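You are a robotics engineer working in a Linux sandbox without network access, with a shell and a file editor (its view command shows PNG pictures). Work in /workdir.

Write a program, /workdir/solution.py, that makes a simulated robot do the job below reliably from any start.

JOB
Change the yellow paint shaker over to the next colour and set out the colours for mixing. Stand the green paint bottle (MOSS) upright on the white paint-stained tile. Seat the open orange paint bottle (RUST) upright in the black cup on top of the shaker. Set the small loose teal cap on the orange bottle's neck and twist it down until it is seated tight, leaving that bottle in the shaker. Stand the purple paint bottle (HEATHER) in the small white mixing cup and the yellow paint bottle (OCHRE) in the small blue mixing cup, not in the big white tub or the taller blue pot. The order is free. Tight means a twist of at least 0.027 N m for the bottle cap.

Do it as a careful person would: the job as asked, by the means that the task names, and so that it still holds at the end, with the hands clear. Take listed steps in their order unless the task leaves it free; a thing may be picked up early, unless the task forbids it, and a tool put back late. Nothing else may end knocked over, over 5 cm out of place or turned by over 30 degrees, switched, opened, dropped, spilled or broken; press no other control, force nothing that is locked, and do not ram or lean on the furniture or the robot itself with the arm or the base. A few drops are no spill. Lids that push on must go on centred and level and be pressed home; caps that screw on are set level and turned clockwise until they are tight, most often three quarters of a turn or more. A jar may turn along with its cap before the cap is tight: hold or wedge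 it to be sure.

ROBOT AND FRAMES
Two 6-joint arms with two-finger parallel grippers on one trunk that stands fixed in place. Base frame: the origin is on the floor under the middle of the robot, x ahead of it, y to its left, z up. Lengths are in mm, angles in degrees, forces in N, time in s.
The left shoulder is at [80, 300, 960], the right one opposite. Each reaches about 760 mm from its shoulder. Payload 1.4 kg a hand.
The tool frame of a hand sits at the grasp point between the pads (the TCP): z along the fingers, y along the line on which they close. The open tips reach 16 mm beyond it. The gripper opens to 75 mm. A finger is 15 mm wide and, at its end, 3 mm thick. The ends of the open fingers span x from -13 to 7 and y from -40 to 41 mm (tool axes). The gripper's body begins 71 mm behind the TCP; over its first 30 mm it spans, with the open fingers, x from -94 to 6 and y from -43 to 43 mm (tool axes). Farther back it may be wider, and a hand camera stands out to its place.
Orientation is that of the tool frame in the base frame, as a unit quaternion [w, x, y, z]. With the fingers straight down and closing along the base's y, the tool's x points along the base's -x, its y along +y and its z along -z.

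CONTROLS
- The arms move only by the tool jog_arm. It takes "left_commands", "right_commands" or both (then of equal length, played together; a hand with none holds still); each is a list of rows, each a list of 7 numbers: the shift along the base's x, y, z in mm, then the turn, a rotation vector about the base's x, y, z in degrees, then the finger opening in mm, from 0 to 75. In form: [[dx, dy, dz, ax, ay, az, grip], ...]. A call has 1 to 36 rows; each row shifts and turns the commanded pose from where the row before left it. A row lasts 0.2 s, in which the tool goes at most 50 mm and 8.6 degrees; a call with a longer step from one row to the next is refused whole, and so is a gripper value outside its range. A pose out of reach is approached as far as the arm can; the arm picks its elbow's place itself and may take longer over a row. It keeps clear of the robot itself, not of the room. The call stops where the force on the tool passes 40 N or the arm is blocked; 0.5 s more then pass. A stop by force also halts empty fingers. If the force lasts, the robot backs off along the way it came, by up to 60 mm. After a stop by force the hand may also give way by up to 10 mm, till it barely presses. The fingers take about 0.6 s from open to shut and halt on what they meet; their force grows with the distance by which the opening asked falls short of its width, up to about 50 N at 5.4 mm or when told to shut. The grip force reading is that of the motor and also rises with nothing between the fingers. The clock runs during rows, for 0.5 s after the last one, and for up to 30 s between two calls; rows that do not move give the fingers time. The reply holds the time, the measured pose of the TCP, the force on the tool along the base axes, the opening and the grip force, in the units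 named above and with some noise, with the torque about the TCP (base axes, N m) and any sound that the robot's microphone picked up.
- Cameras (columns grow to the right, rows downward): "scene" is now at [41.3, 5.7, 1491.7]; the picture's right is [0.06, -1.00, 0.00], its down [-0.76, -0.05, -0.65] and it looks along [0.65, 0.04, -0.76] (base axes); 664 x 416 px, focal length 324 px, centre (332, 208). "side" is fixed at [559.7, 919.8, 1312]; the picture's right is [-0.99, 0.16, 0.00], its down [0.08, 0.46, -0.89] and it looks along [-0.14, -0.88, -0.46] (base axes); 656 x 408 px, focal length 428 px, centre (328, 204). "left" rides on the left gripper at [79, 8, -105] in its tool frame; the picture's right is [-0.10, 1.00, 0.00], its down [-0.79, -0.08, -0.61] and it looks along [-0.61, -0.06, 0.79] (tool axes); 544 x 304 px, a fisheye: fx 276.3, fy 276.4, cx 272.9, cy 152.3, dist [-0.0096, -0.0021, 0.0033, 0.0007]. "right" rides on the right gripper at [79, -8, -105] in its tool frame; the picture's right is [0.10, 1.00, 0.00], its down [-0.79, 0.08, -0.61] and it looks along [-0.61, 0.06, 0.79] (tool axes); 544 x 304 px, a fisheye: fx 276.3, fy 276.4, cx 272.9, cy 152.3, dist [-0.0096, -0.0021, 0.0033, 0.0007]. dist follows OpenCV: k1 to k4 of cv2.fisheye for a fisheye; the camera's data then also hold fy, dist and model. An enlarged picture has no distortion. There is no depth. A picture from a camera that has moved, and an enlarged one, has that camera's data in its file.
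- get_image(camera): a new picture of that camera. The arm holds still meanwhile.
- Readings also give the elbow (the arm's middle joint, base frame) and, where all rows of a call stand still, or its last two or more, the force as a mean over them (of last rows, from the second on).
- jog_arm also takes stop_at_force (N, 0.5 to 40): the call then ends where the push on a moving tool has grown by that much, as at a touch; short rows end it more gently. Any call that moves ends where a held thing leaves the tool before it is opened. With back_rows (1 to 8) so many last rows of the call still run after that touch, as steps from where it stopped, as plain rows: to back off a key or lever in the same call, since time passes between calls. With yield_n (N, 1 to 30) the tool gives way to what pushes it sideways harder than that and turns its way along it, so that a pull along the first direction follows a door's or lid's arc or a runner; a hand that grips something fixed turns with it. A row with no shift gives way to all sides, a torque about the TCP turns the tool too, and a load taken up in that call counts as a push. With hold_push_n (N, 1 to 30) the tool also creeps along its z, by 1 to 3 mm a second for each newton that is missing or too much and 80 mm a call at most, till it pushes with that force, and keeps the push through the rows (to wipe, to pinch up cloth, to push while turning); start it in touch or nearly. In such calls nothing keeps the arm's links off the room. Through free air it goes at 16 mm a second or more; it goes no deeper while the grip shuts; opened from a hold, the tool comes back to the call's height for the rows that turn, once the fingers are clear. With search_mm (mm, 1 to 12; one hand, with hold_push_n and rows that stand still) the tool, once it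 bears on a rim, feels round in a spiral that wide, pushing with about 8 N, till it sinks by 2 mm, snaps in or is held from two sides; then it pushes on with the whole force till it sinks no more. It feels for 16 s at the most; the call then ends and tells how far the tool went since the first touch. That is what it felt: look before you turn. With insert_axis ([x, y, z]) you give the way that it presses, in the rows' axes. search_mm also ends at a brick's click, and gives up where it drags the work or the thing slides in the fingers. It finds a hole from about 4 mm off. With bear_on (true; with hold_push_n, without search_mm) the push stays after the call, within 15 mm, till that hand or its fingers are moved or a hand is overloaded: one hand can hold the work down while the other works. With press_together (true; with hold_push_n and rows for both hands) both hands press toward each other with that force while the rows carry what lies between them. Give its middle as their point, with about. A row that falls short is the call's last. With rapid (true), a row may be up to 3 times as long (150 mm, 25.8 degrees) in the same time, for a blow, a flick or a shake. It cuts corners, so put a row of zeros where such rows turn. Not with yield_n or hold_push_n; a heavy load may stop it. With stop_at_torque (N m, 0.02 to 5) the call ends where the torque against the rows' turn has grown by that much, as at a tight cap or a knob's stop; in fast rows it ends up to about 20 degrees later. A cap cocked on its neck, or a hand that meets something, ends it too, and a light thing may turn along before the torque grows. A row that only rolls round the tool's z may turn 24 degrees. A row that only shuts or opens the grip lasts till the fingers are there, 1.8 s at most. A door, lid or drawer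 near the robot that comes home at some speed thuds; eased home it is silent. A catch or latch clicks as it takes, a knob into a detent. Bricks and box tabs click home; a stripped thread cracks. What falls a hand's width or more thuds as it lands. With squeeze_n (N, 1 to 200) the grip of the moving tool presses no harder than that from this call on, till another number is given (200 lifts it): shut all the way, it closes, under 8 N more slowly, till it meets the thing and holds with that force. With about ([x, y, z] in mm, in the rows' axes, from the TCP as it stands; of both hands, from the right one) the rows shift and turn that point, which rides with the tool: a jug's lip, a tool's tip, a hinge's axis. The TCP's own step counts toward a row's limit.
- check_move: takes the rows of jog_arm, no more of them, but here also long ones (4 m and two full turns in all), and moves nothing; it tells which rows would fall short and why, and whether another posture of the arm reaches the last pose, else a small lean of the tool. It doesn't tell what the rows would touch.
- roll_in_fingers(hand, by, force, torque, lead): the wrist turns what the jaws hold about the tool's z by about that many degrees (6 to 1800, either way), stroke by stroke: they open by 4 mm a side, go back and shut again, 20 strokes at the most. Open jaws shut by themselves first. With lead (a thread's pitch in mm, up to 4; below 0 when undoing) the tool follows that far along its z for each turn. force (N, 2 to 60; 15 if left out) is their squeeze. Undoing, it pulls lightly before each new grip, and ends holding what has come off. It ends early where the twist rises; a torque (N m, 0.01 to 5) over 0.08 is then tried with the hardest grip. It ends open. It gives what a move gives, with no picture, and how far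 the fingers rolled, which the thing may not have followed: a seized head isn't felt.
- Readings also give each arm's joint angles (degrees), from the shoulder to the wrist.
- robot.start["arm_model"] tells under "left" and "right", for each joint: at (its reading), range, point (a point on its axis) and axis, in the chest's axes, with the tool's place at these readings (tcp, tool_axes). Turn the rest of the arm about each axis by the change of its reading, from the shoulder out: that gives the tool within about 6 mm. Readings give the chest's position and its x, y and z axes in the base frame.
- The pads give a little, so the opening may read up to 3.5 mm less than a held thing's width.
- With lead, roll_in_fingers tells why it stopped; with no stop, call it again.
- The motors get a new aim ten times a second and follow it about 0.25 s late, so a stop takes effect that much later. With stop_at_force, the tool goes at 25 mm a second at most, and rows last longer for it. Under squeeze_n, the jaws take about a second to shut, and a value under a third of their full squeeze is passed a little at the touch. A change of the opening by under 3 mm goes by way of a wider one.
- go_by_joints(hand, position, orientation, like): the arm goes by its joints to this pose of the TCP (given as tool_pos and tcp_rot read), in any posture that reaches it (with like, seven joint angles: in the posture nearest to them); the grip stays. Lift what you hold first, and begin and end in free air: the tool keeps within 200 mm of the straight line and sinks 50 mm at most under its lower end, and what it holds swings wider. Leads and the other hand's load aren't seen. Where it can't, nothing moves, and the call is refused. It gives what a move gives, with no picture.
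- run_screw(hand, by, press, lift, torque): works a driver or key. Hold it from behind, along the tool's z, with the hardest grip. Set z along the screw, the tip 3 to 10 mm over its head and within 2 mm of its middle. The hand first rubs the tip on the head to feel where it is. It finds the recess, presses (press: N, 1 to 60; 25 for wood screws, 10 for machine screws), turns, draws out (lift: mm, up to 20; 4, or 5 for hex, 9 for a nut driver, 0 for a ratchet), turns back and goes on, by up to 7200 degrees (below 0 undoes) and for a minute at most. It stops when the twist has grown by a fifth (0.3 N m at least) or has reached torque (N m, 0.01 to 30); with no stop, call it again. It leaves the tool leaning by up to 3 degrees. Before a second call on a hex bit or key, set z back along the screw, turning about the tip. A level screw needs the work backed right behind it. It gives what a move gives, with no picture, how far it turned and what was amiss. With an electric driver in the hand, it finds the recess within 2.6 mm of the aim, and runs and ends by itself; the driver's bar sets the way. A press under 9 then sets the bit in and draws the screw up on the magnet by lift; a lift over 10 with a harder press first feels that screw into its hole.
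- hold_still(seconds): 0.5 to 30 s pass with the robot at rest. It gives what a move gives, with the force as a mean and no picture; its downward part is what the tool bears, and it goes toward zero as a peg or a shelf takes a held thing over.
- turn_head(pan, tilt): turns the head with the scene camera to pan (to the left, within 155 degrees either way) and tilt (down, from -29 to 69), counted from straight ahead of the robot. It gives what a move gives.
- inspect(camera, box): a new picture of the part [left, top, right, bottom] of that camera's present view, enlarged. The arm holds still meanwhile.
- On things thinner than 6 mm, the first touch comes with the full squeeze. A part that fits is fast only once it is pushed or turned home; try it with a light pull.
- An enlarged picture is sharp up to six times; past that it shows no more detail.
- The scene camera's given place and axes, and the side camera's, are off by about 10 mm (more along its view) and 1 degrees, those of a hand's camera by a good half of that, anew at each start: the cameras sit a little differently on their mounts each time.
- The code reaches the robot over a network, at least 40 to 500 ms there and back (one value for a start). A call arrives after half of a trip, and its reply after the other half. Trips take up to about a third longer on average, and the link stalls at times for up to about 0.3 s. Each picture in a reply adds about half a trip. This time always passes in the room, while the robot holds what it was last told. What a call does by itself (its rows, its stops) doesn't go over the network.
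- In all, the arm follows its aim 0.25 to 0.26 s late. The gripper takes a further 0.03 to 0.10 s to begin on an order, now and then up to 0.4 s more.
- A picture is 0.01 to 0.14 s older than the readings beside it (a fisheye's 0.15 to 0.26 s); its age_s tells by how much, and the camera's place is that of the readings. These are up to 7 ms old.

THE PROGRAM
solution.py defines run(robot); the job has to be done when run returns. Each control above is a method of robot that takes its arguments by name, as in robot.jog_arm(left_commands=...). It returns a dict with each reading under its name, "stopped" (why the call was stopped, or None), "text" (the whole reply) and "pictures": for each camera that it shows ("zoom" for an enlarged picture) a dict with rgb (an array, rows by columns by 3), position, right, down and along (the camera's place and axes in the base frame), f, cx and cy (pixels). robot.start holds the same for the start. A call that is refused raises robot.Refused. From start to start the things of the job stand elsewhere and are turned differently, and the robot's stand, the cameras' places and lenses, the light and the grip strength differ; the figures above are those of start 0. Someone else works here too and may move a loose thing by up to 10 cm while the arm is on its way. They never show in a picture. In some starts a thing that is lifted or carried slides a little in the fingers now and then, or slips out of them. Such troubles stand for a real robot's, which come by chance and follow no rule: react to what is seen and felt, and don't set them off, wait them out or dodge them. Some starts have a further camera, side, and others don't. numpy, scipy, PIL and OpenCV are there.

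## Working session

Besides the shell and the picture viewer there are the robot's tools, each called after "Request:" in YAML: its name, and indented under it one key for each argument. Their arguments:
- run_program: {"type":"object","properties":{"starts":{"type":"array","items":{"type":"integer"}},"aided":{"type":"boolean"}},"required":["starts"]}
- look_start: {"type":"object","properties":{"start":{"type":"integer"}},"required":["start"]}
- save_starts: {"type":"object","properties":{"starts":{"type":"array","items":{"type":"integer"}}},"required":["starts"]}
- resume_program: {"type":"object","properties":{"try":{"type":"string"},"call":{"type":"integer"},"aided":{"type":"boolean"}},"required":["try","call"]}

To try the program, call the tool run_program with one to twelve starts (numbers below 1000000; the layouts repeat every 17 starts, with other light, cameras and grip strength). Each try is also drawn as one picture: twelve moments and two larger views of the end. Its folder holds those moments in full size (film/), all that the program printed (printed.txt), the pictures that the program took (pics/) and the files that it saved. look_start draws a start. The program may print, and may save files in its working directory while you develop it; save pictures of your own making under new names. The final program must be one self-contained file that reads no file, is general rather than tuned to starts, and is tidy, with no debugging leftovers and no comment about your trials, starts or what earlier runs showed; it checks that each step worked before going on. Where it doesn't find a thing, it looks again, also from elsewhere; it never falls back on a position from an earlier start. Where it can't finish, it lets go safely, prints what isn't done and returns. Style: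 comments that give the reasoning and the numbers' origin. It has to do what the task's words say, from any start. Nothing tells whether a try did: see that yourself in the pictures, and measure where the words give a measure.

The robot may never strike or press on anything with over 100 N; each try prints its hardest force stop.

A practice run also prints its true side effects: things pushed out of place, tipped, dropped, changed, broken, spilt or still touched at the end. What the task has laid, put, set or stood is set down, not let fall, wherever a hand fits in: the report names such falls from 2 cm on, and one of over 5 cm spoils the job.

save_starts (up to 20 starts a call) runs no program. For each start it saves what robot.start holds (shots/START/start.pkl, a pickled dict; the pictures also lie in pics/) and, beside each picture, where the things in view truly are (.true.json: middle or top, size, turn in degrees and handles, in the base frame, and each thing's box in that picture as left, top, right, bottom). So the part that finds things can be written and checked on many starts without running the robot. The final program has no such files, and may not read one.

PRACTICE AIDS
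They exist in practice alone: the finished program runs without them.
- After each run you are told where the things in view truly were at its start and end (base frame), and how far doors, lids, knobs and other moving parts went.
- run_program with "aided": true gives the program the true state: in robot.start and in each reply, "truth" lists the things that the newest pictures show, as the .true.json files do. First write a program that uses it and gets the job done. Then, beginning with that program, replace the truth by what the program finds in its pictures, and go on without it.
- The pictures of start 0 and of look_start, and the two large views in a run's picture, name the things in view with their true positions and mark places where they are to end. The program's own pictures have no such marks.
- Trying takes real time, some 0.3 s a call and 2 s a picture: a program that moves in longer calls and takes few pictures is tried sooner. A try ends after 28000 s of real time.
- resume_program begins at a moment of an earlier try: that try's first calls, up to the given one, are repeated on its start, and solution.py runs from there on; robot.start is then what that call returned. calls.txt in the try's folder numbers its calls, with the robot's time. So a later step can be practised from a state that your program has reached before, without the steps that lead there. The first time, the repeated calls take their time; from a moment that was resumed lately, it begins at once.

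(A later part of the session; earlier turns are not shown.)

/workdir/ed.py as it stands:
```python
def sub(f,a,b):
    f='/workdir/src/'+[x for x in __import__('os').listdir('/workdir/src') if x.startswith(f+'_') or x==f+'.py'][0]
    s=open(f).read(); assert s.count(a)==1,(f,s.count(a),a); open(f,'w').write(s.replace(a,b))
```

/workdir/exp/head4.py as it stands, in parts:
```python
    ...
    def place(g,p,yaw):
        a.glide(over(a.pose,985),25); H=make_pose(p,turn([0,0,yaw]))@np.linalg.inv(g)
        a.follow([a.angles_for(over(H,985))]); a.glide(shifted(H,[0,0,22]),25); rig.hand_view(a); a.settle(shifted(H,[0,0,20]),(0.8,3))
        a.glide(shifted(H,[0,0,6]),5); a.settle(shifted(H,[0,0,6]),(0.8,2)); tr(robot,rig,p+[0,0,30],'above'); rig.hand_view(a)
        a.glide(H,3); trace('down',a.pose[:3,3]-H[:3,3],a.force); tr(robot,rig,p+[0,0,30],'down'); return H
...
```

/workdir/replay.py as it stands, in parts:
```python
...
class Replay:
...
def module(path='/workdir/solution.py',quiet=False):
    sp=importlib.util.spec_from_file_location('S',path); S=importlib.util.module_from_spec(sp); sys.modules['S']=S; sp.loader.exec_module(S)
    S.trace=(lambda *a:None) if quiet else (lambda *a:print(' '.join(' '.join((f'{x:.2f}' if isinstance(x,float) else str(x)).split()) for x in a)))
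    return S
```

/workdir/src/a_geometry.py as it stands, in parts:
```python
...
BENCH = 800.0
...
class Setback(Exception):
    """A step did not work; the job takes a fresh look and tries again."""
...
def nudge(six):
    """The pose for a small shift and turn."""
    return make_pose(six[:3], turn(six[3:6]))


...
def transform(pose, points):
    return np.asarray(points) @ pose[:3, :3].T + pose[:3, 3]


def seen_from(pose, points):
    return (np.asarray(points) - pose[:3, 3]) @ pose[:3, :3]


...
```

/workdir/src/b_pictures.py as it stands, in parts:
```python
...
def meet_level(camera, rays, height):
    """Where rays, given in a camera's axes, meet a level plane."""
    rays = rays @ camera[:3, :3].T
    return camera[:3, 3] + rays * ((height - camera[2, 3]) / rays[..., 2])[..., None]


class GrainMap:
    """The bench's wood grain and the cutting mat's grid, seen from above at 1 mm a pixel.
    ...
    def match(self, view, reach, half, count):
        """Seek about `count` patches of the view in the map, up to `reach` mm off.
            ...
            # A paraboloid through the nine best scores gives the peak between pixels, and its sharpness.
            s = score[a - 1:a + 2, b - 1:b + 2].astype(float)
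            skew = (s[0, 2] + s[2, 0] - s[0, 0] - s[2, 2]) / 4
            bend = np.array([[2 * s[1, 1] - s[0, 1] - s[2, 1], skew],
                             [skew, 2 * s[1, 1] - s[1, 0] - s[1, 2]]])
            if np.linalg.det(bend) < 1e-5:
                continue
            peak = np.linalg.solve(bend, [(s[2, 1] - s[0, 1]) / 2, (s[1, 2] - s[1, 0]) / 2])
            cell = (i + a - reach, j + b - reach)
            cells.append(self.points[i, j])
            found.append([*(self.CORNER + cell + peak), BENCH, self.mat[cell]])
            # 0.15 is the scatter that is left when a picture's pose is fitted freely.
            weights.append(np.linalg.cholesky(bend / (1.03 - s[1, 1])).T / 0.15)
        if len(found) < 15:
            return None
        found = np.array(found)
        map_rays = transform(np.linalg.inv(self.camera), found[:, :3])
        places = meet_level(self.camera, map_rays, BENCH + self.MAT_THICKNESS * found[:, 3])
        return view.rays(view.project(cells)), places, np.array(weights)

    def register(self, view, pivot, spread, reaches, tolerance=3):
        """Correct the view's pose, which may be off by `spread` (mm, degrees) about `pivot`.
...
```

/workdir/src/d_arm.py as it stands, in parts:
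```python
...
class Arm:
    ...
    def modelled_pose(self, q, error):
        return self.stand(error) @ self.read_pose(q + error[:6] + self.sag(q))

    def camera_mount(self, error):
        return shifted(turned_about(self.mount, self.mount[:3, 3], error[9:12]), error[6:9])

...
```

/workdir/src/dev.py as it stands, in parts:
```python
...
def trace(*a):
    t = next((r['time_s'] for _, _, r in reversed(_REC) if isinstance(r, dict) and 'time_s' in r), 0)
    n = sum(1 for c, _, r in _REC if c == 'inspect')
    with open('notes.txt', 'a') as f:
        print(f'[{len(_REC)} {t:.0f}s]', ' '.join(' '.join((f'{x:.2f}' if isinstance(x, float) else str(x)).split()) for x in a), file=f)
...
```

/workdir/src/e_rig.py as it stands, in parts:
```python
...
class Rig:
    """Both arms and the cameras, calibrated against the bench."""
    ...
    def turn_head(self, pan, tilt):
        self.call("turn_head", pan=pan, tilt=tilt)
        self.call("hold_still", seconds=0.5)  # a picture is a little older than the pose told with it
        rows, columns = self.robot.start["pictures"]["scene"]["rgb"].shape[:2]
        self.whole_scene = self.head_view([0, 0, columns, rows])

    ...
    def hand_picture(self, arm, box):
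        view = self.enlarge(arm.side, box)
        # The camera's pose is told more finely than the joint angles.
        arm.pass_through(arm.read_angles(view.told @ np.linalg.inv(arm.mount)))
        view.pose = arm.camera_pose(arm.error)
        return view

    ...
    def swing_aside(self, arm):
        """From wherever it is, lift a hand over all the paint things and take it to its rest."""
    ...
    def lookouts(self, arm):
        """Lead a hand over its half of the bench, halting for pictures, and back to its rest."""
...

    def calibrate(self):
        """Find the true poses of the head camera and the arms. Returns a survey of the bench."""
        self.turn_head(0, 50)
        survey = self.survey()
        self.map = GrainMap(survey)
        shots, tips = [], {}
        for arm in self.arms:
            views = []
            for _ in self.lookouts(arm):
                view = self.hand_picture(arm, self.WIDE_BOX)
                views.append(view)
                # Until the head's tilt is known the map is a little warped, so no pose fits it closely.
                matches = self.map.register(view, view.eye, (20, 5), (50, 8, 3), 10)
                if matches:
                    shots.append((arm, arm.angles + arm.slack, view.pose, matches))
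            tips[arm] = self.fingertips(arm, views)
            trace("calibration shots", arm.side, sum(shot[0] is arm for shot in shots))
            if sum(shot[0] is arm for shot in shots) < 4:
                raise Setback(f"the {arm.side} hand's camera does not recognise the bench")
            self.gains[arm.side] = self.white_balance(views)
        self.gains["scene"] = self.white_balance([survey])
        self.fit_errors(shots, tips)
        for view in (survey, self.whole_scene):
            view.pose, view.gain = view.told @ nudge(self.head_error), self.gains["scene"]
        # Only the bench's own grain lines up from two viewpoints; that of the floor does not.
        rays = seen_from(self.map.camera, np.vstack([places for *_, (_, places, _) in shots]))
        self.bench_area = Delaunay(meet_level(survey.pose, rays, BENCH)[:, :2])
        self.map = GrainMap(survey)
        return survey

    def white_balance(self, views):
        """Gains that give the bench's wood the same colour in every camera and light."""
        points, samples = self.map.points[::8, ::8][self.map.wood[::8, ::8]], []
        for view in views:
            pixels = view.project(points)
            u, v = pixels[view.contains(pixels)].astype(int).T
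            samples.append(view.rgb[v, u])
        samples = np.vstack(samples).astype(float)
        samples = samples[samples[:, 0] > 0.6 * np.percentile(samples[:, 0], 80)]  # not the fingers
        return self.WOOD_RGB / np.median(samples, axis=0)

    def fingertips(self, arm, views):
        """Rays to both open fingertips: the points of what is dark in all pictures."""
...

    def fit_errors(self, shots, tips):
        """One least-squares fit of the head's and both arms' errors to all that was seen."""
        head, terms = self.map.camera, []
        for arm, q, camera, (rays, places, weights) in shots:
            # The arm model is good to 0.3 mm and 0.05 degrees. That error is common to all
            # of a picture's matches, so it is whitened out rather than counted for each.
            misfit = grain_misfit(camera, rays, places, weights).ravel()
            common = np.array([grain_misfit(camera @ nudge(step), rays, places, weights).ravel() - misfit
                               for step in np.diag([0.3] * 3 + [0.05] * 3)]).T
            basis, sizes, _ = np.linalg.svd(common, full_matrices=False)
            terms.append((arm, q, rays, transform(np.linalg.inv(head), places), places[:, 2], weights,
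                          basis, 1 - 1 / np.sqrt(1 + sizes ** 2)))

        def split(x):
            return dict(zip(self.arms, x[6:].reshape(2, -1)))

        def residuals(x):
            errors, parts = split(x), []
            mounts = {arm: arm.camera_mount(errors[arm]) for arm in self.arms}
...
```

```bash
cd /workdir && python3 - <<'E'
from ed import sub
sub('b','''            cell = (i + a - reach, j + b - reach)
            cells.append(self.points[i, j])
            found.append([*(self.CORNER + cell + peak), BENCH, self.mat[cell]])
''','''            cells.append(self.points[i, j])
            found.append([*(self.CORNER + (i + a - reach, j + b - reach) + peak), BENCH, mat[i, j]])
''')
s=open('src/e_rig.py').read()
a=s.index('    def calibrate(self):'); b=s.index('    def white_balance')
s=s[:a]+'''    def calibrate(self):
        """Find the true poses of the head camera and the arms. Returns a survey of the bench."""
        self.turn_head(0, 50)
        survey = self.survey()
        self.map = GrainMap(survey)
        pictures = [(arm, self.hand_picture(arm, self.WIDE_BOX), arm.angles + arm.slack)
                    for arm in self.arms for _ in self.lookouts(arm)]
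        views = {arm: [view for taker, view, _ in pictures if taker is arm] for arm in self.arms}
        tips = {arm: self.fingertips(arm, views[arm]) for arm in self.arms}
        # Six degrees of error shift a slanting view by some 10 cm and warp it, so that at first
        # only the steeper views may match. Each fit then lays the others nearer to their place.
        for reaches in ((120, 8, 3), (40, 8, 3), (8, 3)):
            shots = []
            for arm, view, q in pictures:
                view.pose = arm.modelled_pose(q, arm.error) @ arm.camera_mount(arm.error)
                # Until the head's tilt is known the map is a little warped too, hence the wide tolerance.
                if matches := self.map.register(view, view.eye, (20, 5), reaches, 10):
                    shots.append((arm, q, view.pose, matches))
            trace("calibration shots", *[sum(shot[0] is arm for shot in shots) for arm in self.arms])
            self.fit_errors(survey.told, shots, tips)
            survey.pose = survey.told @ nudge(self.head_error)
            grain_rays = [seen_from(self.map.camera, places) for *_, (_, places, _) in shots]
            self.map = GrainMap(survey)
        for arm in self.arms:
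            if sum(shot[0] is arm for shot in shots) < 4:  # each fixes six of an arm's eighteen errors at best
                raise Setback(f"the {arm.side} hand's camera does not recognise the bench")
            self.gains[arm.side] = self.white_balance(views[arm])
        self.gains["scene"] = survey.gain = self.whole_scene.gain = self.white_balance([survey])
        self.whole_scene.pose = self.whole_scene.told @ nudge(self.head_error)
        # Only the bench's own grain lines up from two viewpoints; that of the floor does not.
        self.bench_area = Delaunay(meet_level(survey.pose, np.vstack(grain_rays), BENCH)[:, :2])
        return survey

'''+s[b:]
open('src/e_rig.py','w').write(s)
sub('e','''    def fit_errors(self, shots, tips):
        """One least-squares fit of the head's and both arms' errors to all that was seen."""
        head, terms = self.map.camera, []
''','''    def fit_errors(self, head, shots, tips):
        """One least-squares fit to all that was seen: of the errors of both arms, and of the head's pose as told."""
        terms = []
''')
sub('e','transform(np.linalg.inv(head), places), places[:, 2]','seen_from(self.map.camera, places), places[:, 2]')
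E
cat src/dev.py; cat build.sh; grep -n "def seen_from" -A4 src/a_geometry.py
```

```text
import pickle as _pickle, time as _time, traceback as _tb
np.set_printoptions(suppress=True, linewidth=220, precision=2)
_REC = []; _SEEN = set()
def trace(*a):
    t = next((r['time_s'] for _, _, r in reversed(_REC) if isinstance(r, dict) and 'time_s' in r), 0)
    n = sum(1 for c, _, r in _REC if c == 'inspect')
    with open('notes.txt', 'a') as f:
        print(f'[{len(_REC)} {t:.0f}s]', ' '.join(' '.join((f'{x:.2f}' if isinstance(x, float) else str(x)).split()) for x in a), file=f)
class Recorder:
    def __init__(s, robot):
        s._r = robot; s.start = robot.start; s.Refused = robot.Refused; s._old = []
        if globals().get('RESUME') and 'replay' not in vars(robot):
            import sys; sys.path.insert(0, '/workdir'); import replay
            s.start, old = replay.load(RESUME[0]); s._old = old[:RESUME[1]]; s._withpic = replay.withpic
    def __getattr__(s, name):
        def f(**k):
            try:
                if len(_REC) < len(s._old):
                    c, _, r = s._old[len(_REC)]; assert c == name, ('diverged', len(_REC), c, name)
                    if isinstance(r, str): raise s.Refused(r)
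                    r = s._withpic(0, 0, r)
                else: r = getattr(s._r, name)(**k)
            except s.Refused as e:
                _REC.append((name, k, str(e))); trace('REFUSED', name, e); raise
            _REC.append((name, k, {**r, 'pictures': {n: {a: b for a, b in p.items() if a != 'rgb'} for n, p in r['pictures'].items()}}))
            if 'truth' in r and name == 'inspect':
                t = r['truth']; t = t['things'] if isinstance(t, dict) else t
                now = [f"{x['name'].split()[-1]}{[int(c) for c in x['centre']]}t{x['tilt']}y{x['yaw']:.0f}".replace(' ', '') for x in t if x['name'] in ('paint bottle', 'bottle cap', 'mixing cup', 'palette tile', 'paint shaker') and 'centre' in x]
                new = [x for x in now if x not in _SEEN]; _SEEN.update(now)
                if new: trace('   TRUTH', *new)
            for key in r:
                if 'sound' in key or 'heard' in key or 'short' in key: trace('REPLY', key, r[key])
            if r.get('stopped'): trace('STOPPED', r['stopped'])
            return r
        return f
_run = run
def run(robot):
    R = Recorder(robot)
    try: _run(R)
    except Exception: trace(_tb.format_exc()); raise
    finally:
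        if 'replay' not in vars(robot):
            slim = [(c, k, {**r, 'pictures': {n: {a: b for a, b in p.items() if a != 'rgb'} for n, p in r['pictures'].items()}} if isinstance(r, dict) else r) for c, k, r in _REC]
            _pickle.dump((R.start, slim), open('rec.pkl', 'wb'))
#!/bin/bash
# usage: build.sh [experiment file]   (development build, with recording)
cd /workdir; cat src/[a-z]_*.py $1 src/dev.py > solution.py; python3 -m py_compile solution.py
79:def seen_from(pose, points):
80-    return (np.asarray(points) - pose[:3, 3]) @ pose[:3, :3]
81-
82-
83-def hand_axes(yaw, pitch):
```

```bash
cd /workdir && ./build.sh && cat > t_cal2.py <<'E'
import replay,glob,sys,cv2,time,numpy as np
cv2.setNumThreads(1)
S=replay.module(quiet=True)
runs={}
for d in sorted(glob.glob('runs/'+sys.argv[2]+'/rec.pkl')):
    r=d.split('/')[1]
    if int(r[:3])>=14 and int(r[:3]) not in (24,25): runs.setdefault(r[4:],r)
for run in list(runs.values())[int(sys.argv[1])::2]:
    log=[]
    def tr(*a):
        if a[0]=='calibration shots': log.append(f'{a[1]}{a[2]}')
        if a[0]=='head': log.append(f'{a[3]:.1f}')
    S.trace=tr
    R=replay.Replay(run); rig=S.Rig(R); t=time.time()
    try:
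        for arm in rig.arms: rig.swing_aside(arm)
        rig.calibrate()
    except BaseException as e: log.append(repr(e))
    print(run[9:],*log,f'{time.time()-t:.0f}s',flush=True)
E
(OMP_NUM_THREADS=1 timeout 570 python3 t_cal2.py 0 '01[69]*' > v/r0.txt & OMP_NUM_THREADS=1 timeout 570 python3 t_cal2.py 1 '01[69]*' > v/r1.txt; wait); sort -n v/r0.txt v/r1.txt | paste - - -
```

```text
3 87 0.9 88 0.9 88 0.9 22s	6 85 1.0 88 0.9 88 1.0 21s	10 78 1.0 88 0.9 88 0.9 21s
11 87 1.1 88 1.1 88 1.1 21s	12 88 1.0 88 1.0 88 1.0 21s	13 88 0.9 88 1.0 88 1.0 22s
14 78 0.9 88 0.9 88 0.9 21s	15 88 0.9 88 1.1 88 1.0 22s	16 88 1.0 88 1.1 88 1.0 22s
32 88 1.1 88 1.2 88 1.1 22s	33 88 1.1 88 1.0 88 1.0 22s	34 88 1.0 88 1.0 88 1.0 23s
35 88 1.1 88 1.0 88 1.0 22s	36 88 1.0 88 0.9 88 0.9 22s	37 88 0.9 88 0.9 88 0.9 21s
38 78 1.1 88 1.1 88 1.1 21s	39 68 1.0 88 1.0 88 0.9 20s	
```

Request:
run_program:
  starts: [20001,20003,137251,264810,391377,518946,645502,772069]
  aided: true

```text
start 20001: the program ran to its end; ended at 696 s after 332 calls; force stops 0; side effects: none; picture: runs/028_start20001/film.png
truly, at the start (base frame, mm): paint bottle middle [520.0, 200.0, 900.0], turned -90.0 degrees; palette tile middle [477.0, 501.0, 803.0], turned -24.0 degrees; paint bottle middle [545.0, 284.0, 834.0], turned 160.0 degrees; paint shaker cup top [520.0, 200.0, 866.0], turned -90.0 degrees; paint bottle middle [480.0, -350.0, 834.0], turned -90.0 degrees; mixing cup middle [471.0, -272.0, 821.0], turned -163.0 degrees; paint bottle middle [480.0, -210.0, 834.0], turned -90.0 degrees; mixing cup middle [586.0, -45.0, 821.0], turned 17.0 degrees; bottle cap middle [480.0, -210.0, 863.0], turned -90.0 degrees; bottle cap middle [460.0, 300.0, 811.0], turned -90.0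 degrees; bottle cap middle [480.0, -350.0, 863.0], turned -90.0 degrees; bottle cap middle [520.0, 200.0, 929.0], turned -90.0 degrees; shaker cup middle [520.0, 200.0, 865.0], slid to -0.0 (shut 0.0, open 4.0); paint shaker middle [520.0, 200.0, 828.0], turned -90.0 degrees
truly, at the end (base frame, mm): paint bottle middle [476.0, 500.0, 841.0], turned -54.0 degrees; palette tile middle [477.0, 501.0, 803.0], turned -24.0 degrees; paint bottle middle [518.0, 202.0, 900.0], turned -180.0 degrees; paint shaker cup top [520.0, 200.0, 866.0], turned -90.0 degrees; paint bottle middle [469.0, -271.0, 838.0], turned -89.0 degrees; mixing cup middle [471.0, -272.0, 821.0], turned -163.0 degrees; paint bottle middle [586.0, -46.0, 838.0], turned -140.0 degrees; mixing cup middle [586.0, -45.0, 821.0], turned 17.0 degrees; bottle cap middle [476.0, 500.0, 870.0], turned -54.0 degrees
truly, parts that move: shaker cup slides from 0 (shut) to 4 (open) mm: -0 at the start, -0 to -0 on the way, -0 at the end; top bench drawer unit drawer slides from 0 (shut) to 475 (open) mm: 0 at the start, 0 to 0 on the way, 0 at the end; second bench drawer unit drawer slides from 0 (shut) to 475 (open) mm: 0 at the start, 0 to 0 on the way, 0 at the end
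The cap turned by 365 degrees and then held against 0.08 N m.
The job is done.

start 20003: the program ran to its end; ended at 570 s after 323 calls; force stops 0; side effects: none; picture: runs/028_start20003/film.png
truly, at the start (base frame, mm): paint bottle middle [520.0, 200.0, 900.0], turned -90.0 degrees; palette tile middle [483.0, 455.0, 803.0], turned -32.0 degrees; paint bottle middle [514.0, 319.0, 834.0], turned -161.0 degrees; paint shaker cup top [520.0, 200.0, 866.0], turned -90.0 degrees; paint bottle middle [480.0, -350.0, 834.0], turned -90.0 degrees; mixing cup middle [491.0, -278.0, 821.0], turned 112.0 degrees; paint bottle middle [480.0, -210.0, 834.0], turned -90.0 degrees; mixing cup middle [689.0, -130.0, 821.0], turned -59.0 degrees; bottle cap middle [480.0, -350.0, 863.0], turned -90.0 degrees; bottle cap middle [480.0, -210.0, 863.0], turned -90.0 degrees; bottle cap middle [460.0, 300.0, 811.0], turned -90.0 degrees; bottle cap middle [520.0, 200.0, 929.0], turned -90.0 degrees; shaker cup middle [520.0, 200.0, 865.0], slid to -0.0 (shut 0.0, open 4.0); paint shaker middle [520.0, 200.0, 828.0], turned -90.0 degrees
truly, at the end (base frame, mm): paint bottle middle [482.0, 455.0, 841.0], turned -60.0 degrees; palette tile middle [483.0, 455.0, 803.0], turned -32.0 degrees; paint bottle middle [519.0, 203.0, 900.0], turned -171.0 degrees; paint shaker cup top [520.0, 200.0, 866.0], turned -90.0 degrees; paint bottle middle [487.0, -278.0, 838.0], turned -77.0 degrees; mixing cup middle [491.0, -278.0, 821.0], turned 112.0 degrees; paint bottle middle [687.0, -131.0, 838.0], turned -88.0 degrees; mixing cup middle [689.0, -130.0, 821.0], turned -58.0 degrees; bottle cap middle [482.0, 455.0, 870.0], turned -60.0 degrees
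truly, parts that move: shaker cup slides from 0 (shut) to 4 (open) mm: -0 at the start, -0 to 0.1 on the way, -0 at the end; second bench drawer unit drawer slides from 0 (shut) to 475 (open) mm: 0 at the start, 0 to 0 on the way, 0 at the end
The cap turned by 351 degrees and then held against 0.08 N m.
The job is done.

start 137251: the program ran to its end; ended at 533 s after 290 calls; force stops 0; side effects: none; picture: runs/028_start137251/film.png
truly, at the start (base frame, mm): paint bottle middle [520.0, 150.0, 900.0], turned -90.0 degrees; palette tile middle [492.0, 457.0, 803.0], turned 174.0 degrees; paint bottle middle [552.0, 249.0, 834.0], turned 155.0 degrees; paint shaker cup top [520.0, 150.0, 866.0], turned -90.0 degrees; paint bottle middle [480.0, -400.0, 834.0], turned -90.0 degrees; mixing cup middle [572.0, -365.0, 821.0], turned -1.0 degrees; paint bottle middle [480.0, -260.0, 834.0], turned -90.0 degrees; mixing cup middle [628.0, -267.0, 821.0], turned -59.0 degrees; bottle cap middle [460.0, 250.0, 811.0], turned -90.0 degrees; shaker cup middle [520.0, 150.0, 865.0], slid to -0.0 (shut 0.0, open 4.0); bottle cap middle [520.0, 150.0, 929.0], turned -90.0 degrees; paint shaker middle [520.0, 150.0, 828.0], turned -90.0 degrees; bottle cap middle [480.0, -260.0, 863.0], turned -90.0 degrees; left-hand brick wing wall middle [695.0, 376.0, 806.0], turned -87.0 degrees; right-hand brick wing wall middle [690.0, 446.0, 806.0], turned -93.0 degrees; flat paintbrush middle [755.0, 210.0, 806.0], turned 86.0 degrees
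truly, at the end (base frame, mm): paint bottle middle [490.0, 456.0, 841.0], turned -45.0 degrees; palette tile middle [492.0, 457.0, 803.0], turned 174.0 degrees; paint bottle middle [518.0, 152.0, 900.0], turned 135.0 degrees; paint shaker cup top [520.0, 150.0, 866.0], turned -90.0 degrees; paint bottle middle [572.0, -365.0, 838.0], turned -90.0 degrees; mixing cup middle [572.0, -365.0, 821.0], turned -1.0 degrees; paint bottle middle [627.0, -268.0, 838.0], turned -101.0 degrees; mixing cup middle [627.0, -267.0, 821.0], turned -59.0 degrees; bottle cap middle [490.0, 456.0, 870.0], turned -45.0 degrees
truly, parts that move: shaker cup slides from 0 (shut) to 4 (open) mm: -0 at the start, -0 to 0.1 on the way, -0 at the end; second bench drawer unit drawer slides from 0 (shut) to 475 (open) mm: 0 at the start, 0 to 0 on the way, 0 at the end
The cap turned by 363 degrees and then held against 0.08 N m.
The job is done.

start 264810: the program ran to its end; ended at 528 s after 301 calls; force stops 0; side effects: none; picture: runs/028_start264810/film.png
truly, at the start (base frame, mm): paint bottle middle [520.0, 150.0, 900.0], turned -90.0 degrees; palette tile middle [436.0, 447.0, 803.0], turned 161.0 degrees; paint bottle middle [539.0, 321.0, 834.0], turned -29.0 degrees; paint shaker cup top [520.0, 150.0, 866.0], turned -90.0 degrees; paint bottle middle [480.0, -400.0, 834.0], turned -90.0 degrees; mixing cup middle [563.0, -339.0, 821.0], turned 23.0 degrees; paint bottle middle [480.0, -260.0, 834.0], turned -90.0 degrees; mixing cup middle [517.0, -118.0, 821.0], turned 35.0 degrees; bottle cap middle [480.0, -260.0, 863.0], turned -90.0 degrees; bottle cap middle [460.0, 250.0, 811.0], turned -90.0 degrees; bottle cap middle [520.0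, 150.0, 929.0], turned -90.0 degrees; shaker cup middle [520.0, 150.0, 865.0], slid to -0.0 (shut 0.0, open 4.0); bottle cap middle [480.0, -400.0, 863.0], turned -90.0 degrees; paint shaker middle [520.0, 150.0, 828.0], turned -90.0 degrees
truly, at the end (base frame, mm): paint bottle middle [435.0, 445.0, 841.0], turned -48.0 degrees; palette tile middle [436.0, 447.0, 803.0], turned 161.0 degrees; paint bottle middle [517.0, 151.0, 900.0], turned -49.0 degrees; paint shaker cup top [520.0, 150.0, 866.0], turned -90.0 degrees; paint bottle middle [561.0, -339.0, 838.0], turned -80.0 degrees; mixing cup middle [563.0, -339.0, 821.0], turned 23.0 degrees; paint bottle middle [515.0, -120.0, 838.0], turned -80.0 degrees; mixing cup middle [517.0, -118.0, 821.0], turned 35.0 degrees; bottle cap middle [435.0, 445.0, 870.0], turned -48.0 degrees
truly, parts that move: shaker cup slides from 0 (shut) to 4 (open) mm: -0 at the start, -0 to 0.1 on the way, -0 at the end; top bench drawer unit drawer slides from 0 (shut) to 475 (open) mm: 0 at the start, 0 to 0 on the way, 0 at the end; second bench drawer unit drawer slides from 0 (shut) to 475 (open) mm: 0 at the start, 0 to 0 on the way, 0 at the end
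The cap turned by 360 degrees and then held against 0.08 N m.
The job is done.

start 391377: the program ran to its end; ended at 529 s after 289 calls; force stops 0; side effects: none; picture: runs/028_start391377/film.png
truly, at the start (base frame, mm): paint bottle middle [520.0, 150.0, 900.0], turned -90.0 degrees; palette tile middle [479.0, 389.0, 803.0], turned -90.0 degrees; paint bottle middle [555.0, 286.0, 834.0], turned 98.0 degrees; paint shaker cup top [520.0, 150.0, 866.0], turned -90.0 degrees; paint bottle middle [480.0, -400.0, 834.0], turned -90.0 degrees; mixing cup middle [581.0, -397.0, 821.0], turned -69.0 degrees; paint bottle middle [480.0, -260.0, 834.0], turned -90.0 degrees; mixing cup middle [720.0, -229.0, 821.0], turned -42.0 degrees; bottle cap middle [480.0, -260.0, 863.0], turned -90.0 degrees; bottle cap middle [460.0, 250.0, 811.0], turned -90.0 degrees; bottle cap middle [480.0, -400.0, 863.0], turned -90.0 degrees; shaker cup middle [520.0, 150.0, 865.0], slid to -0.0 (shut 0.0, open 4.0); bottle cap middle [520.0, 150.0, 929.0], turned -90.0 degrees; paint shaker middle [520.0, 150.0, 828.0], turned -90.0 degrees; left-hand brick wing wall middle [695.0, 376.0, 806.0], turned -87.0 degrees; right-hand brick wing wall middle [690.0, 446.0, 806.0], turned -93.0 degrees
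truly, at the end (base frame, mm): paint bottle middle [478.0, 389.0, 841.0], turned -58.0 degrees; palette tile middle [479.0, 389.0, 803.0], turned -90.0 degrees; paint bottle middle [517.0, 151.0, 900.0], turned 79.0 degrees; paint shaker cup top [520.0, 150.0, 866.0], turned -90.0 degrees; paint bottle middle [578.0, -398.0, 838.0], turned -90.0 degrees; mixing cup middle [581.0, -397.0, 821.0], turned -69.0 degrees; paint bottle middle [719.0, -229.0, 838.0], turned -90.0 degrees; mixing cup middle [720.0, -229.0, 821.0], turned -42.0 degrees; bottle cap middle [478.0, 389.0, 870.0], turned -58.0 degrees
truly, parts that move: shaker cup slides from 0 (shut) to 4 (open) mm: -0 at the start, -0 to 0.1 on the way, -0 at the end; top bench drawer unit drawer slides from 0 (shut) to 475 (open) mm: 0 at the start, 0 to 0 on the way, 0 at the end; second bench drawer unit drawer slides from 0 (shut) to 475 (open) mm: 0 at the start, 0 to 0 on the way, 0 at the end
The cap turned by 359 degrees and then held against 0.08 N m.
The job is done.

start 518946: the program ran to its end; ended at 517 s after 298 calls; force stops 0; side effects: none; picture: runs/028_start518946/film.png
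truly, at the start (base frame, mm): paint bottle middle [520.0, 200.0, 900.0], turned -90.0 degrees; palette tile middle [506.0, 527.0, 803.0], turned -151.0 degrees; paint bottle middle [552.0, 292.0, 834.0], turned 168.0 degrees; paint shaker cup top [520.0, 200.0, 866.0], turned -90.0 degrees; paint bottle middle [480.0, -350.0, 834.0], turned -90.0 degrees; mixing cup middle [596.0, -343.0, 821.0], turned -58.0 degrees; paint bottle middle [480.0, -210.0, 834.0], turned -90.0 degrees; mixing cup middle [471.0, -88.0, 821.0], turned 97.0 degrees; bottle cap middle [480.0, -350.0, 863.0], turned -90.0 degrees; bottle cap middle [480.0, -210.0, 863.0], turned -90.0 degrees; bottle cap middle [460.0, 300.0, 811.0], turned -90.0 degrees; bottle cap middle [520.0, 200.0, 929.0], turned -90.0 degrees; shaker cup middle [520.0, 200.0, 865.0], slid to -0.0 (shut 0.0, open 4.0); paint shaker middle [520.0, 200.0, 828.0], turned -90.0 degrees
truly, at the end (base frame, mm): paint bottle middle [505.0, 527.0, 841.0], turned -51.0 degrees; palette tile middle [506.0, 527.0, 803.0], turned -151.0 degrees; paint bottle middle [518.0, 202.0, 900.0], turned 169.0 degrees; paint shaker cup top [520.0, 200.0, 866.0], turned -90.0 degrees; paint bottle middle [595.0, -344.0, 838.0], turned -82.0 degrees; mixing cup middle [596.0, -343.0, 821.0], turned -58.0 degrees; paint bottle middle [471.0, -88.0, 838.0], turned -81.0 degrees; mixing cup middle [471.0, -88.0, 821.0], turned 97.0 degrees; bottle cap middle [505.0, 527.0, 870.0], turned -51.0 degrees
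truly, parts that move: shaker cup slides from 0 (shut) to 4 (open) mm: -0 at the start, -0 to 0.3 on the way, -0 at the end; second bench drawer unit drawer slides from 0 (shut) to 475 (open) mm: 0 at the start, 0 to 0 on the way, 0 at the end
The cap turned by 358 degrees and then held against 0.08 N m.
The job is done.

start 645502: the program ran to its end; ended at 584 s after 323 calls; force stops 0; side effects: none; picture: runs/028_start645502/film.png
truly, at the start (base frame, mm): paint bottle middle [520.0, 200.0, 900.0], turned -90.0 degrees; palette tile middle [501.0, 427.0, 803.0], turned 67.0 degrees; paint bottle middle [511.0, 282.0, 834.0], turned 50.0 degrees; paint shaker cup top [520.0, 200.0, 866.0], turned -90.0 degrees; paint bottle middle [480.0, -350.0, 834.0], turned -90.0 degrees; mixing cup middle [673.0, -385.0, 821.0], turned -107.0 degrees; paint bottle middle [480.0, -210.0, 834.0], turned -90.0 degrees; mixing cup middle [663.0, -184.0, 821.0], turned 48.0 degrees; bottle cap middle [480.0, -350.0, 863.0], turned -90.0 degrees; bottle cap middle [480.0, -210.0, 863.0], turned -90.0 degrees; bottle cap middle [460.0, 300.0, 811.0], turned -90.0 degrees; bottle cap middle [520.0, 200.0, 929.0], turned -90.0 degrees; shaker cup middle [520.0, 200.0, 865.0], slid to -0.0 (shut 0.0, open 4.0); paint shaker middle [520.0, 200.0, 828.0], turned -90.0 degrees
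truly, at the end (base frame, mm): paint bottle middle [500.0, 427.0, 841.0], turned -62.0 degrees; palette tile middle [501.0, 427.0, 803.0], turned 67.0 degrees; paint bottle middle [518.0, 203.0, 900.0], turned 100.0 degrees; paint shaker cup top [520.0, 200.0, 866.0], turned -90.0 degrees; paint bottle middle [672.0, -385.0, 838.0], turned -90.0 degrees; mixing cup middle [673.0, -385.0, 821.0], turned -107.0 degrees; paint bottle middle [662.0, -184.0, 838.0], turned -90.0 degrees; mixing cup middle [663.0, -184.0, 821.0], turned 48.0 degrees; bottle cap middle [500.0, 427.0, 870.0], turned -62.0 degrees
truly, parts that move: shaker cup slides from 0 (shut) to 4 (open) mm: -0 at the start, -0 to 0.1 on the way, -0 at the end; second bench drawer unit drawer slides from 0 (shut) to 475 (open) mm: 0 at the start, 0 to 0 on the way, 0 at the end
The cap turned by 360 degrees and then held against 0.08 N m.
The job is done.

start 772069: the program ran to its end; ended at 590 s after 286 calls; force stops 0; side effects: none; picture: runs/028_start772069/film.png
truly, at the start (base frame, mm): paint bottle middle [520.0, 150.0, 900.0], turned -90.0 degrees; palette tile middle [517.0, 366.0, 803.0], turned 120.0 degrees; paint bottle middle [569.0, 254.0, 834.0], turned 133.0 degrees; paint shaker cup top [520.0, 150.0, 866.0], turned -90.0 degrees; paint bottle middle [480.0, -400.0, 834.0], turned -90.0 degrees; mixing cup middle [591.0, -466.0, 821.0], turned -94.0 degrees; paint bottle middle [480.0, -260.0, 834.0], turned -90.0 degrees; mixing cup middle [564.0, -138.0, 821.0], turned 95.0 degrees; bottle cap middle [480.0, -260.0, 863.0], turned -90.0 degrees; bottle cap middle [460.0, 250.0, 811.0], turned -90.0 degrees; bottle cap middle [480.0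, -400.0, 863.0], turned -90.0 degrees; bottle cap middle [520.0, 150.0, 929.0], turned -90.0 degrees; shaker cup middle [520.0, 150.0, 865.0], slid to -0.0 (shut 0.0, open 4.0); paint shaker middle [520.0, 150.0, 828.0], turned -90.0 degrees
truly, at the end (base frame, mm): paint bottle middle [517.0, 366.0, 841.0], turned -59.0 degrees; palette tile middle [517.0, 366.0, 803.0], turned 121.0 degrees; paint bottle middle [518.0, 152.0, 900.0], turned 124.0 degrees; paint shaker cup top [520.0, 150.0, 866.0], turned -90.0 degrees; paint bottle middle [588.0, -464.0, 838.0], turned -90.0 degrees; mixing cup middle [591.0, -466.0, 821.0], turned -94.0 degrees; paint bottle middle [561.0, -138.0, 838.0], turned -80.0 degrees; mixing cup middle [564.0, -138.0, 821.0], turned 96.0 degrees
truly, parts that move: shaker cup slides from 0 (shut) to 4 (open) mm: -0 at the start, -0 to 0.1 on the way, -0 at the end; second bench drawer unit drawer slides from 0 (shut) to 475 (open) mm: 0 at the start, 0 to 0 on the way, 0 at the end
The cap turned by 363 degrees and then held against 0.08 N m.
The job is done.
```

```bash
cd /workdir && grep -H "calibration shots\|] head " runs/028_*/notes.txt | sed 's/tips.*//; s/runs.028_//; s/.notes.txt.*s\]//' | paste - - - - - - | sed 's/\tstart[0-9]*//g; s/calibration shots//g' | awk '{print}' | sed 's/head \[[^]]*\]//g'; cat src/f_scene.py
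```

```text
start137251  8 8  rms 0.92   8 8  rms 0.94   8 8  rms 0.95 
start20001  7 8  rms 0.97   8 8  rms 1.00   8 8  rms 1.00 
start20003  8 4  rms 0.94   8 8  rms 0.93   8 8  rms 0.92 
start264810  8 8  rms 0.97   8 8  rms 0.95   8 8  rms 0.98 
start391377  8 8  rms 0.92   8 8  rms 0.91   8 8  rms 0.91 
start518946  6 8  rms 1.00   8 8  rms 0.99   8 8  rms 0.98 
start645502  8 8  rms 1.09   8 8  rms 1.06   8 8  rms 1.09 
start772069  8 7  rms 0.92   8 8  rms 0.94   8 8  rms 0.96 

# ---------------------------------------------------------------- the things and where they are

# How much wider than a thing the jaws stand to come and go: in the open, and inside a cup,
# whose 45 mm mouth has to take the 25 mm bottle and both fingers.
JAW_ROOM, JAW_SLIT = 15, 5

# A way to hold a thing: the point of its axis at `height` lies at `depth` between the
# fingertips, where the thing has this `width`; the jaws come wider by `room`. A tip is 13 mm
# wide, so at a depth of 6.5 its corners reach 9 mm beyond that point: just short of a bottle's
# shoulder or of the bench. The less secure grips, meant for tight places, have a `cost`.
# Where no hand can get square to a lying thing, the jaws come at a `skew`, wider by about
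# a millimetre for each degree, and swing it round as they shut.
Grip = namedtuple("Grip", "height depth width room cost skew", defaults=[JAW_ROOM, 0, 0])
ASKEW = [(abs(skew) + 3, 8 + abs(skew) / 5, skew) for skew in (22, -22, 44, -44)]
BODY_GRIPS = [Grip(37, 6.5, 25), Grip(37, 4.5, 25, 8, 6), Grip(18, 6.5, 25, 8, 7),
              *(Grip(37, 6.5, 25, *askew) for askew in ASKEW)]
NECK_GRIP = Grip(61, 6.5, 17.3, 10, 7)
CAP_GRIPS = [Grip(11.7, 6.5, 17.3), Grip(7.5, 3.5, 17.3, 15, 0.5), Grip(6, 3, 17.3, 8, 4),
             *(Grip(7.5, 3.5, 17.3, *askew) for askew in ASKEW)]


class Thing:
    """One of the job's things. Its pose is that of the middle of its foot; None if held or not found."""

    def __init__(self, name, colour, shape, floor=None, room=None, grips=(), fallen=()):
        self.name, self.colour, self.shape = name, colour, shape
        self.floor, self.room = floor, room  # how high, and how far off its axis, another thing stands on it
        self.grips, self.fallen = grips, fallen  # the latter: the tilts at which it lies after a fall
        self.pose = None
        self.set_down = True  # false from a lift on, and so after a slip

    @property
    def middle(self):
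        return transform(self.pose, self.shape.middle)

    @property
    def seat(self):
        return self.pose @ make_pose(self.floor * UP)

    @property
    def entry(self):
        """The seat, or in a cup so far above it that jaws round a bottle's body clear the rim."""
        return shifted(self.seat, 18 * self.shape.hollow * UP)

    def would_bear(self, pose):
        if self.pose is None or self.floor is None:
            return False
        foot = seen_from(self.seat, pose[:3, 3])
        return np.hypot(*foot[:2]) < self.room and abs(foot[2]) < 6

    def bears(self, thing):
        return thing.pose is not None and self.would_bear(thing.pose)


class Scene:
    """What stands where on the bench, as last seen."""

    def __init__(self, rig):
        self.rig = rig
        self.shaker = Thing("shaker", "yellow", SHAKER, SHAKER_FLOOR, 7)
        self.tile = Thing("tile", "white", Tile(), Tile.height, 30)
        self.white_cup, self.blue_cup = (Thing(colour + " cup", colour, cup_shape(colour), CUP_FLOOR, 10)
                                         for colour in ("white", "blue"))
        self.green, self.purple, self.yellow = (
            Thing(colour + " bottle", colour, bottle_shape(colour, True), grips=[*BODY_GRIPS, NECK_GRIP], fallen=[90])
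            for colour in ("green", "purple", "yellow"))
        self.orange = Thing("orange bottle", "orange", bottle_shape("orange", False), CAP_SEAT + THREAD_PITCH, 6,
                            BODY_GRIPS, [90])
        self.cap = Thing("cap", "teal", CAP, grips=CAP_GRIPS, fallen=[90, 110, 180])
        # Large things come first, so that no part of one is taken for a smaller thing.
        self.things = [self.shaker, self.tile, self.white_cup, self.blue_cup,
                       self.green, self.purple, self.yellow, self.orange, self.cap]
        self.clutter = np.zeros((0, 3))

    def placed(self, *left_out):
        return [thing for thing in self.things if thing.pose is not None and thing not in left_out]

    def riders(self, holder):
        return [thing for thing in self.placed(holder) if holder.bears(thing)]

    def missing(self):
        held = [arm.load for arm in self.rig.arms]
        return [thing for thing in self.things if thing.pose is None and thing not in held]

    def well_inside(self, places):
        """Which places are 35 mm or more within the part of the bench that is known."""
        return (self.rig.bench_area.find_simplex((places[:, None] + around(35, 35))[..., :2]) >= 0).all(1)

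    def screens(self, thing):
        held = [(arm.load.shape, arm.load_pose) for arm in self.rig.arms if arm.load not in (None, thing)]
        return held + [(other.shape, other.pose) for other in self.placed(thing)]

    @staticmethod
    def blotted(view, things):
        """The view with these things painted over as bench."""
        bare = copy(view)
        bare.colours = view.colours.copy()
        for thing in things:
            points = transform(thing.pose, thing.shape.cloud)
            if seen_from(view.pose, points)[:, 2].min() > 30:
                outline = cv2.convexHull(view.project(points).round().astype(np.int32))
                cv2.fillConvexPoly(bare.colours, outline, COLOUR_NAMES.index("wood"))
        return bare

    # -- single things

    def refit(self, thing, guess, view):
        """How well the view bears out the best pose within 8 mm of a guess, and that pose."""
        shape, screens, shifts = thing.shape, self.screens(thing), around(8, 2)
        if share_in_sight(shape, guess, view, screens) < 0.25:
            return 0.0, None
        # Only the tile and lying things show how they are turned about the vertical.
        spin = 8 * (thing is self.tile or 45 < tilt_of(guess) < 135)
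        level, leaning = [3, 3, 0, 0, 0, spin], [3, 3, 1.5, 8, 8, spin]
        best = fit_shape(shape, guess, view, level, screens, reaches=(1.5, 1))
        if best[0] < shape.CONVINCING + 0.35:
            guess = shifted(guess, shifts[likeness(shape, guess, view, shifts, screens).argmax()])
            best = max(best, fit_shape(shape, guess, view, level, screens), key=first)
        if thing.grips and best[0] < 1.5:  # it may lean, if that explains the pictures clearly better
            evidence, pose = fit_shape(shape, best[1], view, leaning, screens)
            best = max(best, (evidence - 0.15, pose), key=first)
        return best

    def confirm(self, thing, view):
        """Whether the head sees the thing about where it was; None if that place is out of its sight."""
        evidence, pose = self.refit(thing, thing.pose, view)
        if pose is None:
            trace("confirm", thing.name, "out of sight")
            return None
        trace("confirm", thing.name, evidence, pose[:3, 3] - thing.pose[:3, 3], tilt_of(pose), share_in_sight(thing.shape, pose, view), "col", colour_share(thing.shape, thing.colour, pose, view, self.screens(thing)))
        # Where a thing is expected, look-alikes are no concern. Half hidden by an arm, it is placed too poorly.
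        if evidence >= Shape.CONVINCING and share_in_sight(thing.shape, pose, view) > 0.7:
            thing.pose = pose
        return bool(evidence >= Shape.CONVINCING)

    def steer_by(self, thing, arm):
        """Whether a hand sees the thing where the head has placed it. If so, that tells where the hand is."""
        view = self.rig.hand_view(arm)
        shape, screens = thing.shape, self.screens(thing)
        shifts = around(9, 1.5) @ view.pose[:3, :3].T
        scores = likeness(shape, thing.pose, view, shifts, screens) - 0.005 * np.linalg.norm(shifts, axis=1)
        evidence, pose = max((fit_shape(shape, shifted(thing.pose, shift), view, [2, 2, 2, 0, 0, 0], screens, (2, 1))
                              for shift in (0 * UP, shifts[scores.argmax()])), key=first)
        miss, sight = pose[:3, 3] - thing.pose[:3, 3], unit(thing.middle - view.eye)
        trace("steer by", thing.name, evidence, miss - miss @ sight * sight, miss @ sight, share_in_sight(shape, pose, view, screens))
        if evidence >= Shape.CONVINCING:  # one picture tells less along its line of sight
            arm.learn(thing.middle, thing.middle + miss, 0.4 ** 2 * np.eye(3) + 1.2 ** 2 * np.outer(sight, sight))
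        lying = tilt_of(thing.pose) > 45  # then the hand sees it nearly end-on, and in its own shade
        return evidence >= (Shape.PLAUSIBLE if lying else Shape.CONVINCING)

    def sees(self, thing, arm, with_head=True):
        """Whether the head or a hand finds the thing where it was: someone may have moved it."""
        by_head = with_head and self.confirm(thing, self.rig.head_close_up(thing.middle, 70))
        return self.steer_by(thing, arm) or by_head or (not with_head and self.sees(thing, arm))

    def must_see(self, thing, arm, with_head=True):
        if not self.sees(thing, arm, with_head):
            raise Setback(f"the {thing.name} is not where it was")

    def guesses(self, thing, view, fallen):
        """The likeliest places of a thing in one view, standing or fallen: each a likeness and a pose."""
        alike = [other for other in self.placed() if COLOUR_NAMES.index(thing.colour) in other.shape.colours]
        shape, bare, found = thing.shape, self.blotted(view, alike), []
        places = grid(np.arange(250, 900, 4), np.arange(-700, 1000, 4), [BENCH])
        if self.tile.pose is not None:
            on_tile = np.abs(seen_from(self.tile.pose, places)).max(1) < Tile.radius
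            places[on_tile, 2] += Tile.height
        headings = range(0, 360, 15) if fallen else range(0, 90, 9) if thing is self.tile else [0]
        for heading, tilt in product(headings, thing.fallen if fallen else [0]):
            pose = resting(shape, heading, tilt)
            found += search(shape, thing.colour, bare, places + pose[:3, 3], pose[:3, :3])
        for holder in self.placed(self.tile) if thing.grips else ():
            if holder.floor is not None:
                for heading, tilt in product(range(0, 360, 30), (10, 20)) if fallen else [(0, 0)]:
                    pose = holder.seat @ resting(shape, heading, tilt)
                    places = transform(pose, around(4, 2))
                    found += search(shape, thing.colour, view, places, pose[:3, :3], self.screens(thing))
        return [guess for guess in sorted(found, key=first)[-5:] if guess[0] > 0.25]

    def seek(self, thing, view):
        """Search the view for a thing wherever it may be."""
        thing.pose, options = None, [(thing.shape.CONVINCING, None)]
        for fallen in (False, True):
            # From one side a lying bottle may just pass for a standing one.
            if max(options, key=first)[0] < thing.shape.CONVINCING + 0.3:
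                options += [self.refit(thing, guess, view) for _, guess in self.guesses(thing, view, fallen)]
        # Caps, labels and outlines are the same on all bottles: only the paint tells them apart.
        thing.pose = next(pose for _, pose in sorted(options, key=first, reverse=True) if pose is None
                          or colour_share(thing.shape, thing.colour, pose, view, self.screens(thing)) > 0.25)
        trace("seek", thing.name, np.array([o[0] for o in options[1:]]), None if thing.pose is None else (thing.pose[:3, 3], round(tilt_of(thing.pose))))

    # -- the whole bench

    def update(self, view):
        """Check all things against a view of the bench, and seek those that are not where they were."""
        for thing in self.placed():
            if self.confirm(thing, view) is False:
                thing.pose = None
        # A thing that another partly hides may convince only once that other one is known.
        while missing := self.missing():
            for thing in missing:
                self.seek(thing, view)
            if self.missing() == missing:
                break

    def map_clutter(self, survey):
        """Bound all else on the bench: it is no taller than the view is blocked above its foot."""
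        colours = self.blotted(survey, self.placed()).colours
        blocked = ~np.isin(colours, [COLOUR_NAMES.index("wood"), COLOUR_NAMES.index("mat")])
        # Stains, sticks, brushes and the fringes of known things are under 19 pixels (15 mm) wide.
        blocked = cv2.morphologyEx(blocked.astype(np.uint8), cv2.MORPH_OPEN, np.ones((19, 19), np.uint8))
        cells, size = self.rig.map.points[::8, ::8], np.array(blocked.shape[::-1])
        solid = (self.rig.bench_area.find_simplex(cells[..., :2]) >= 0) & survey.shows(cells)
        layers = []
        for height in range(0, 320, 8):
            u, v = np.clip(survey.project(cells + height * UP), 0, size - 1).astype(int).transpose(2, 0, 1)
            solid = solid & (blocked[v, u] > 0)
            layers.append(solid)
        level, i, j = np.nonzero(layers & ~binary_erosion(layers))
        self.clutter = cells[i, j] + 8 * level[:, None] * UP
```

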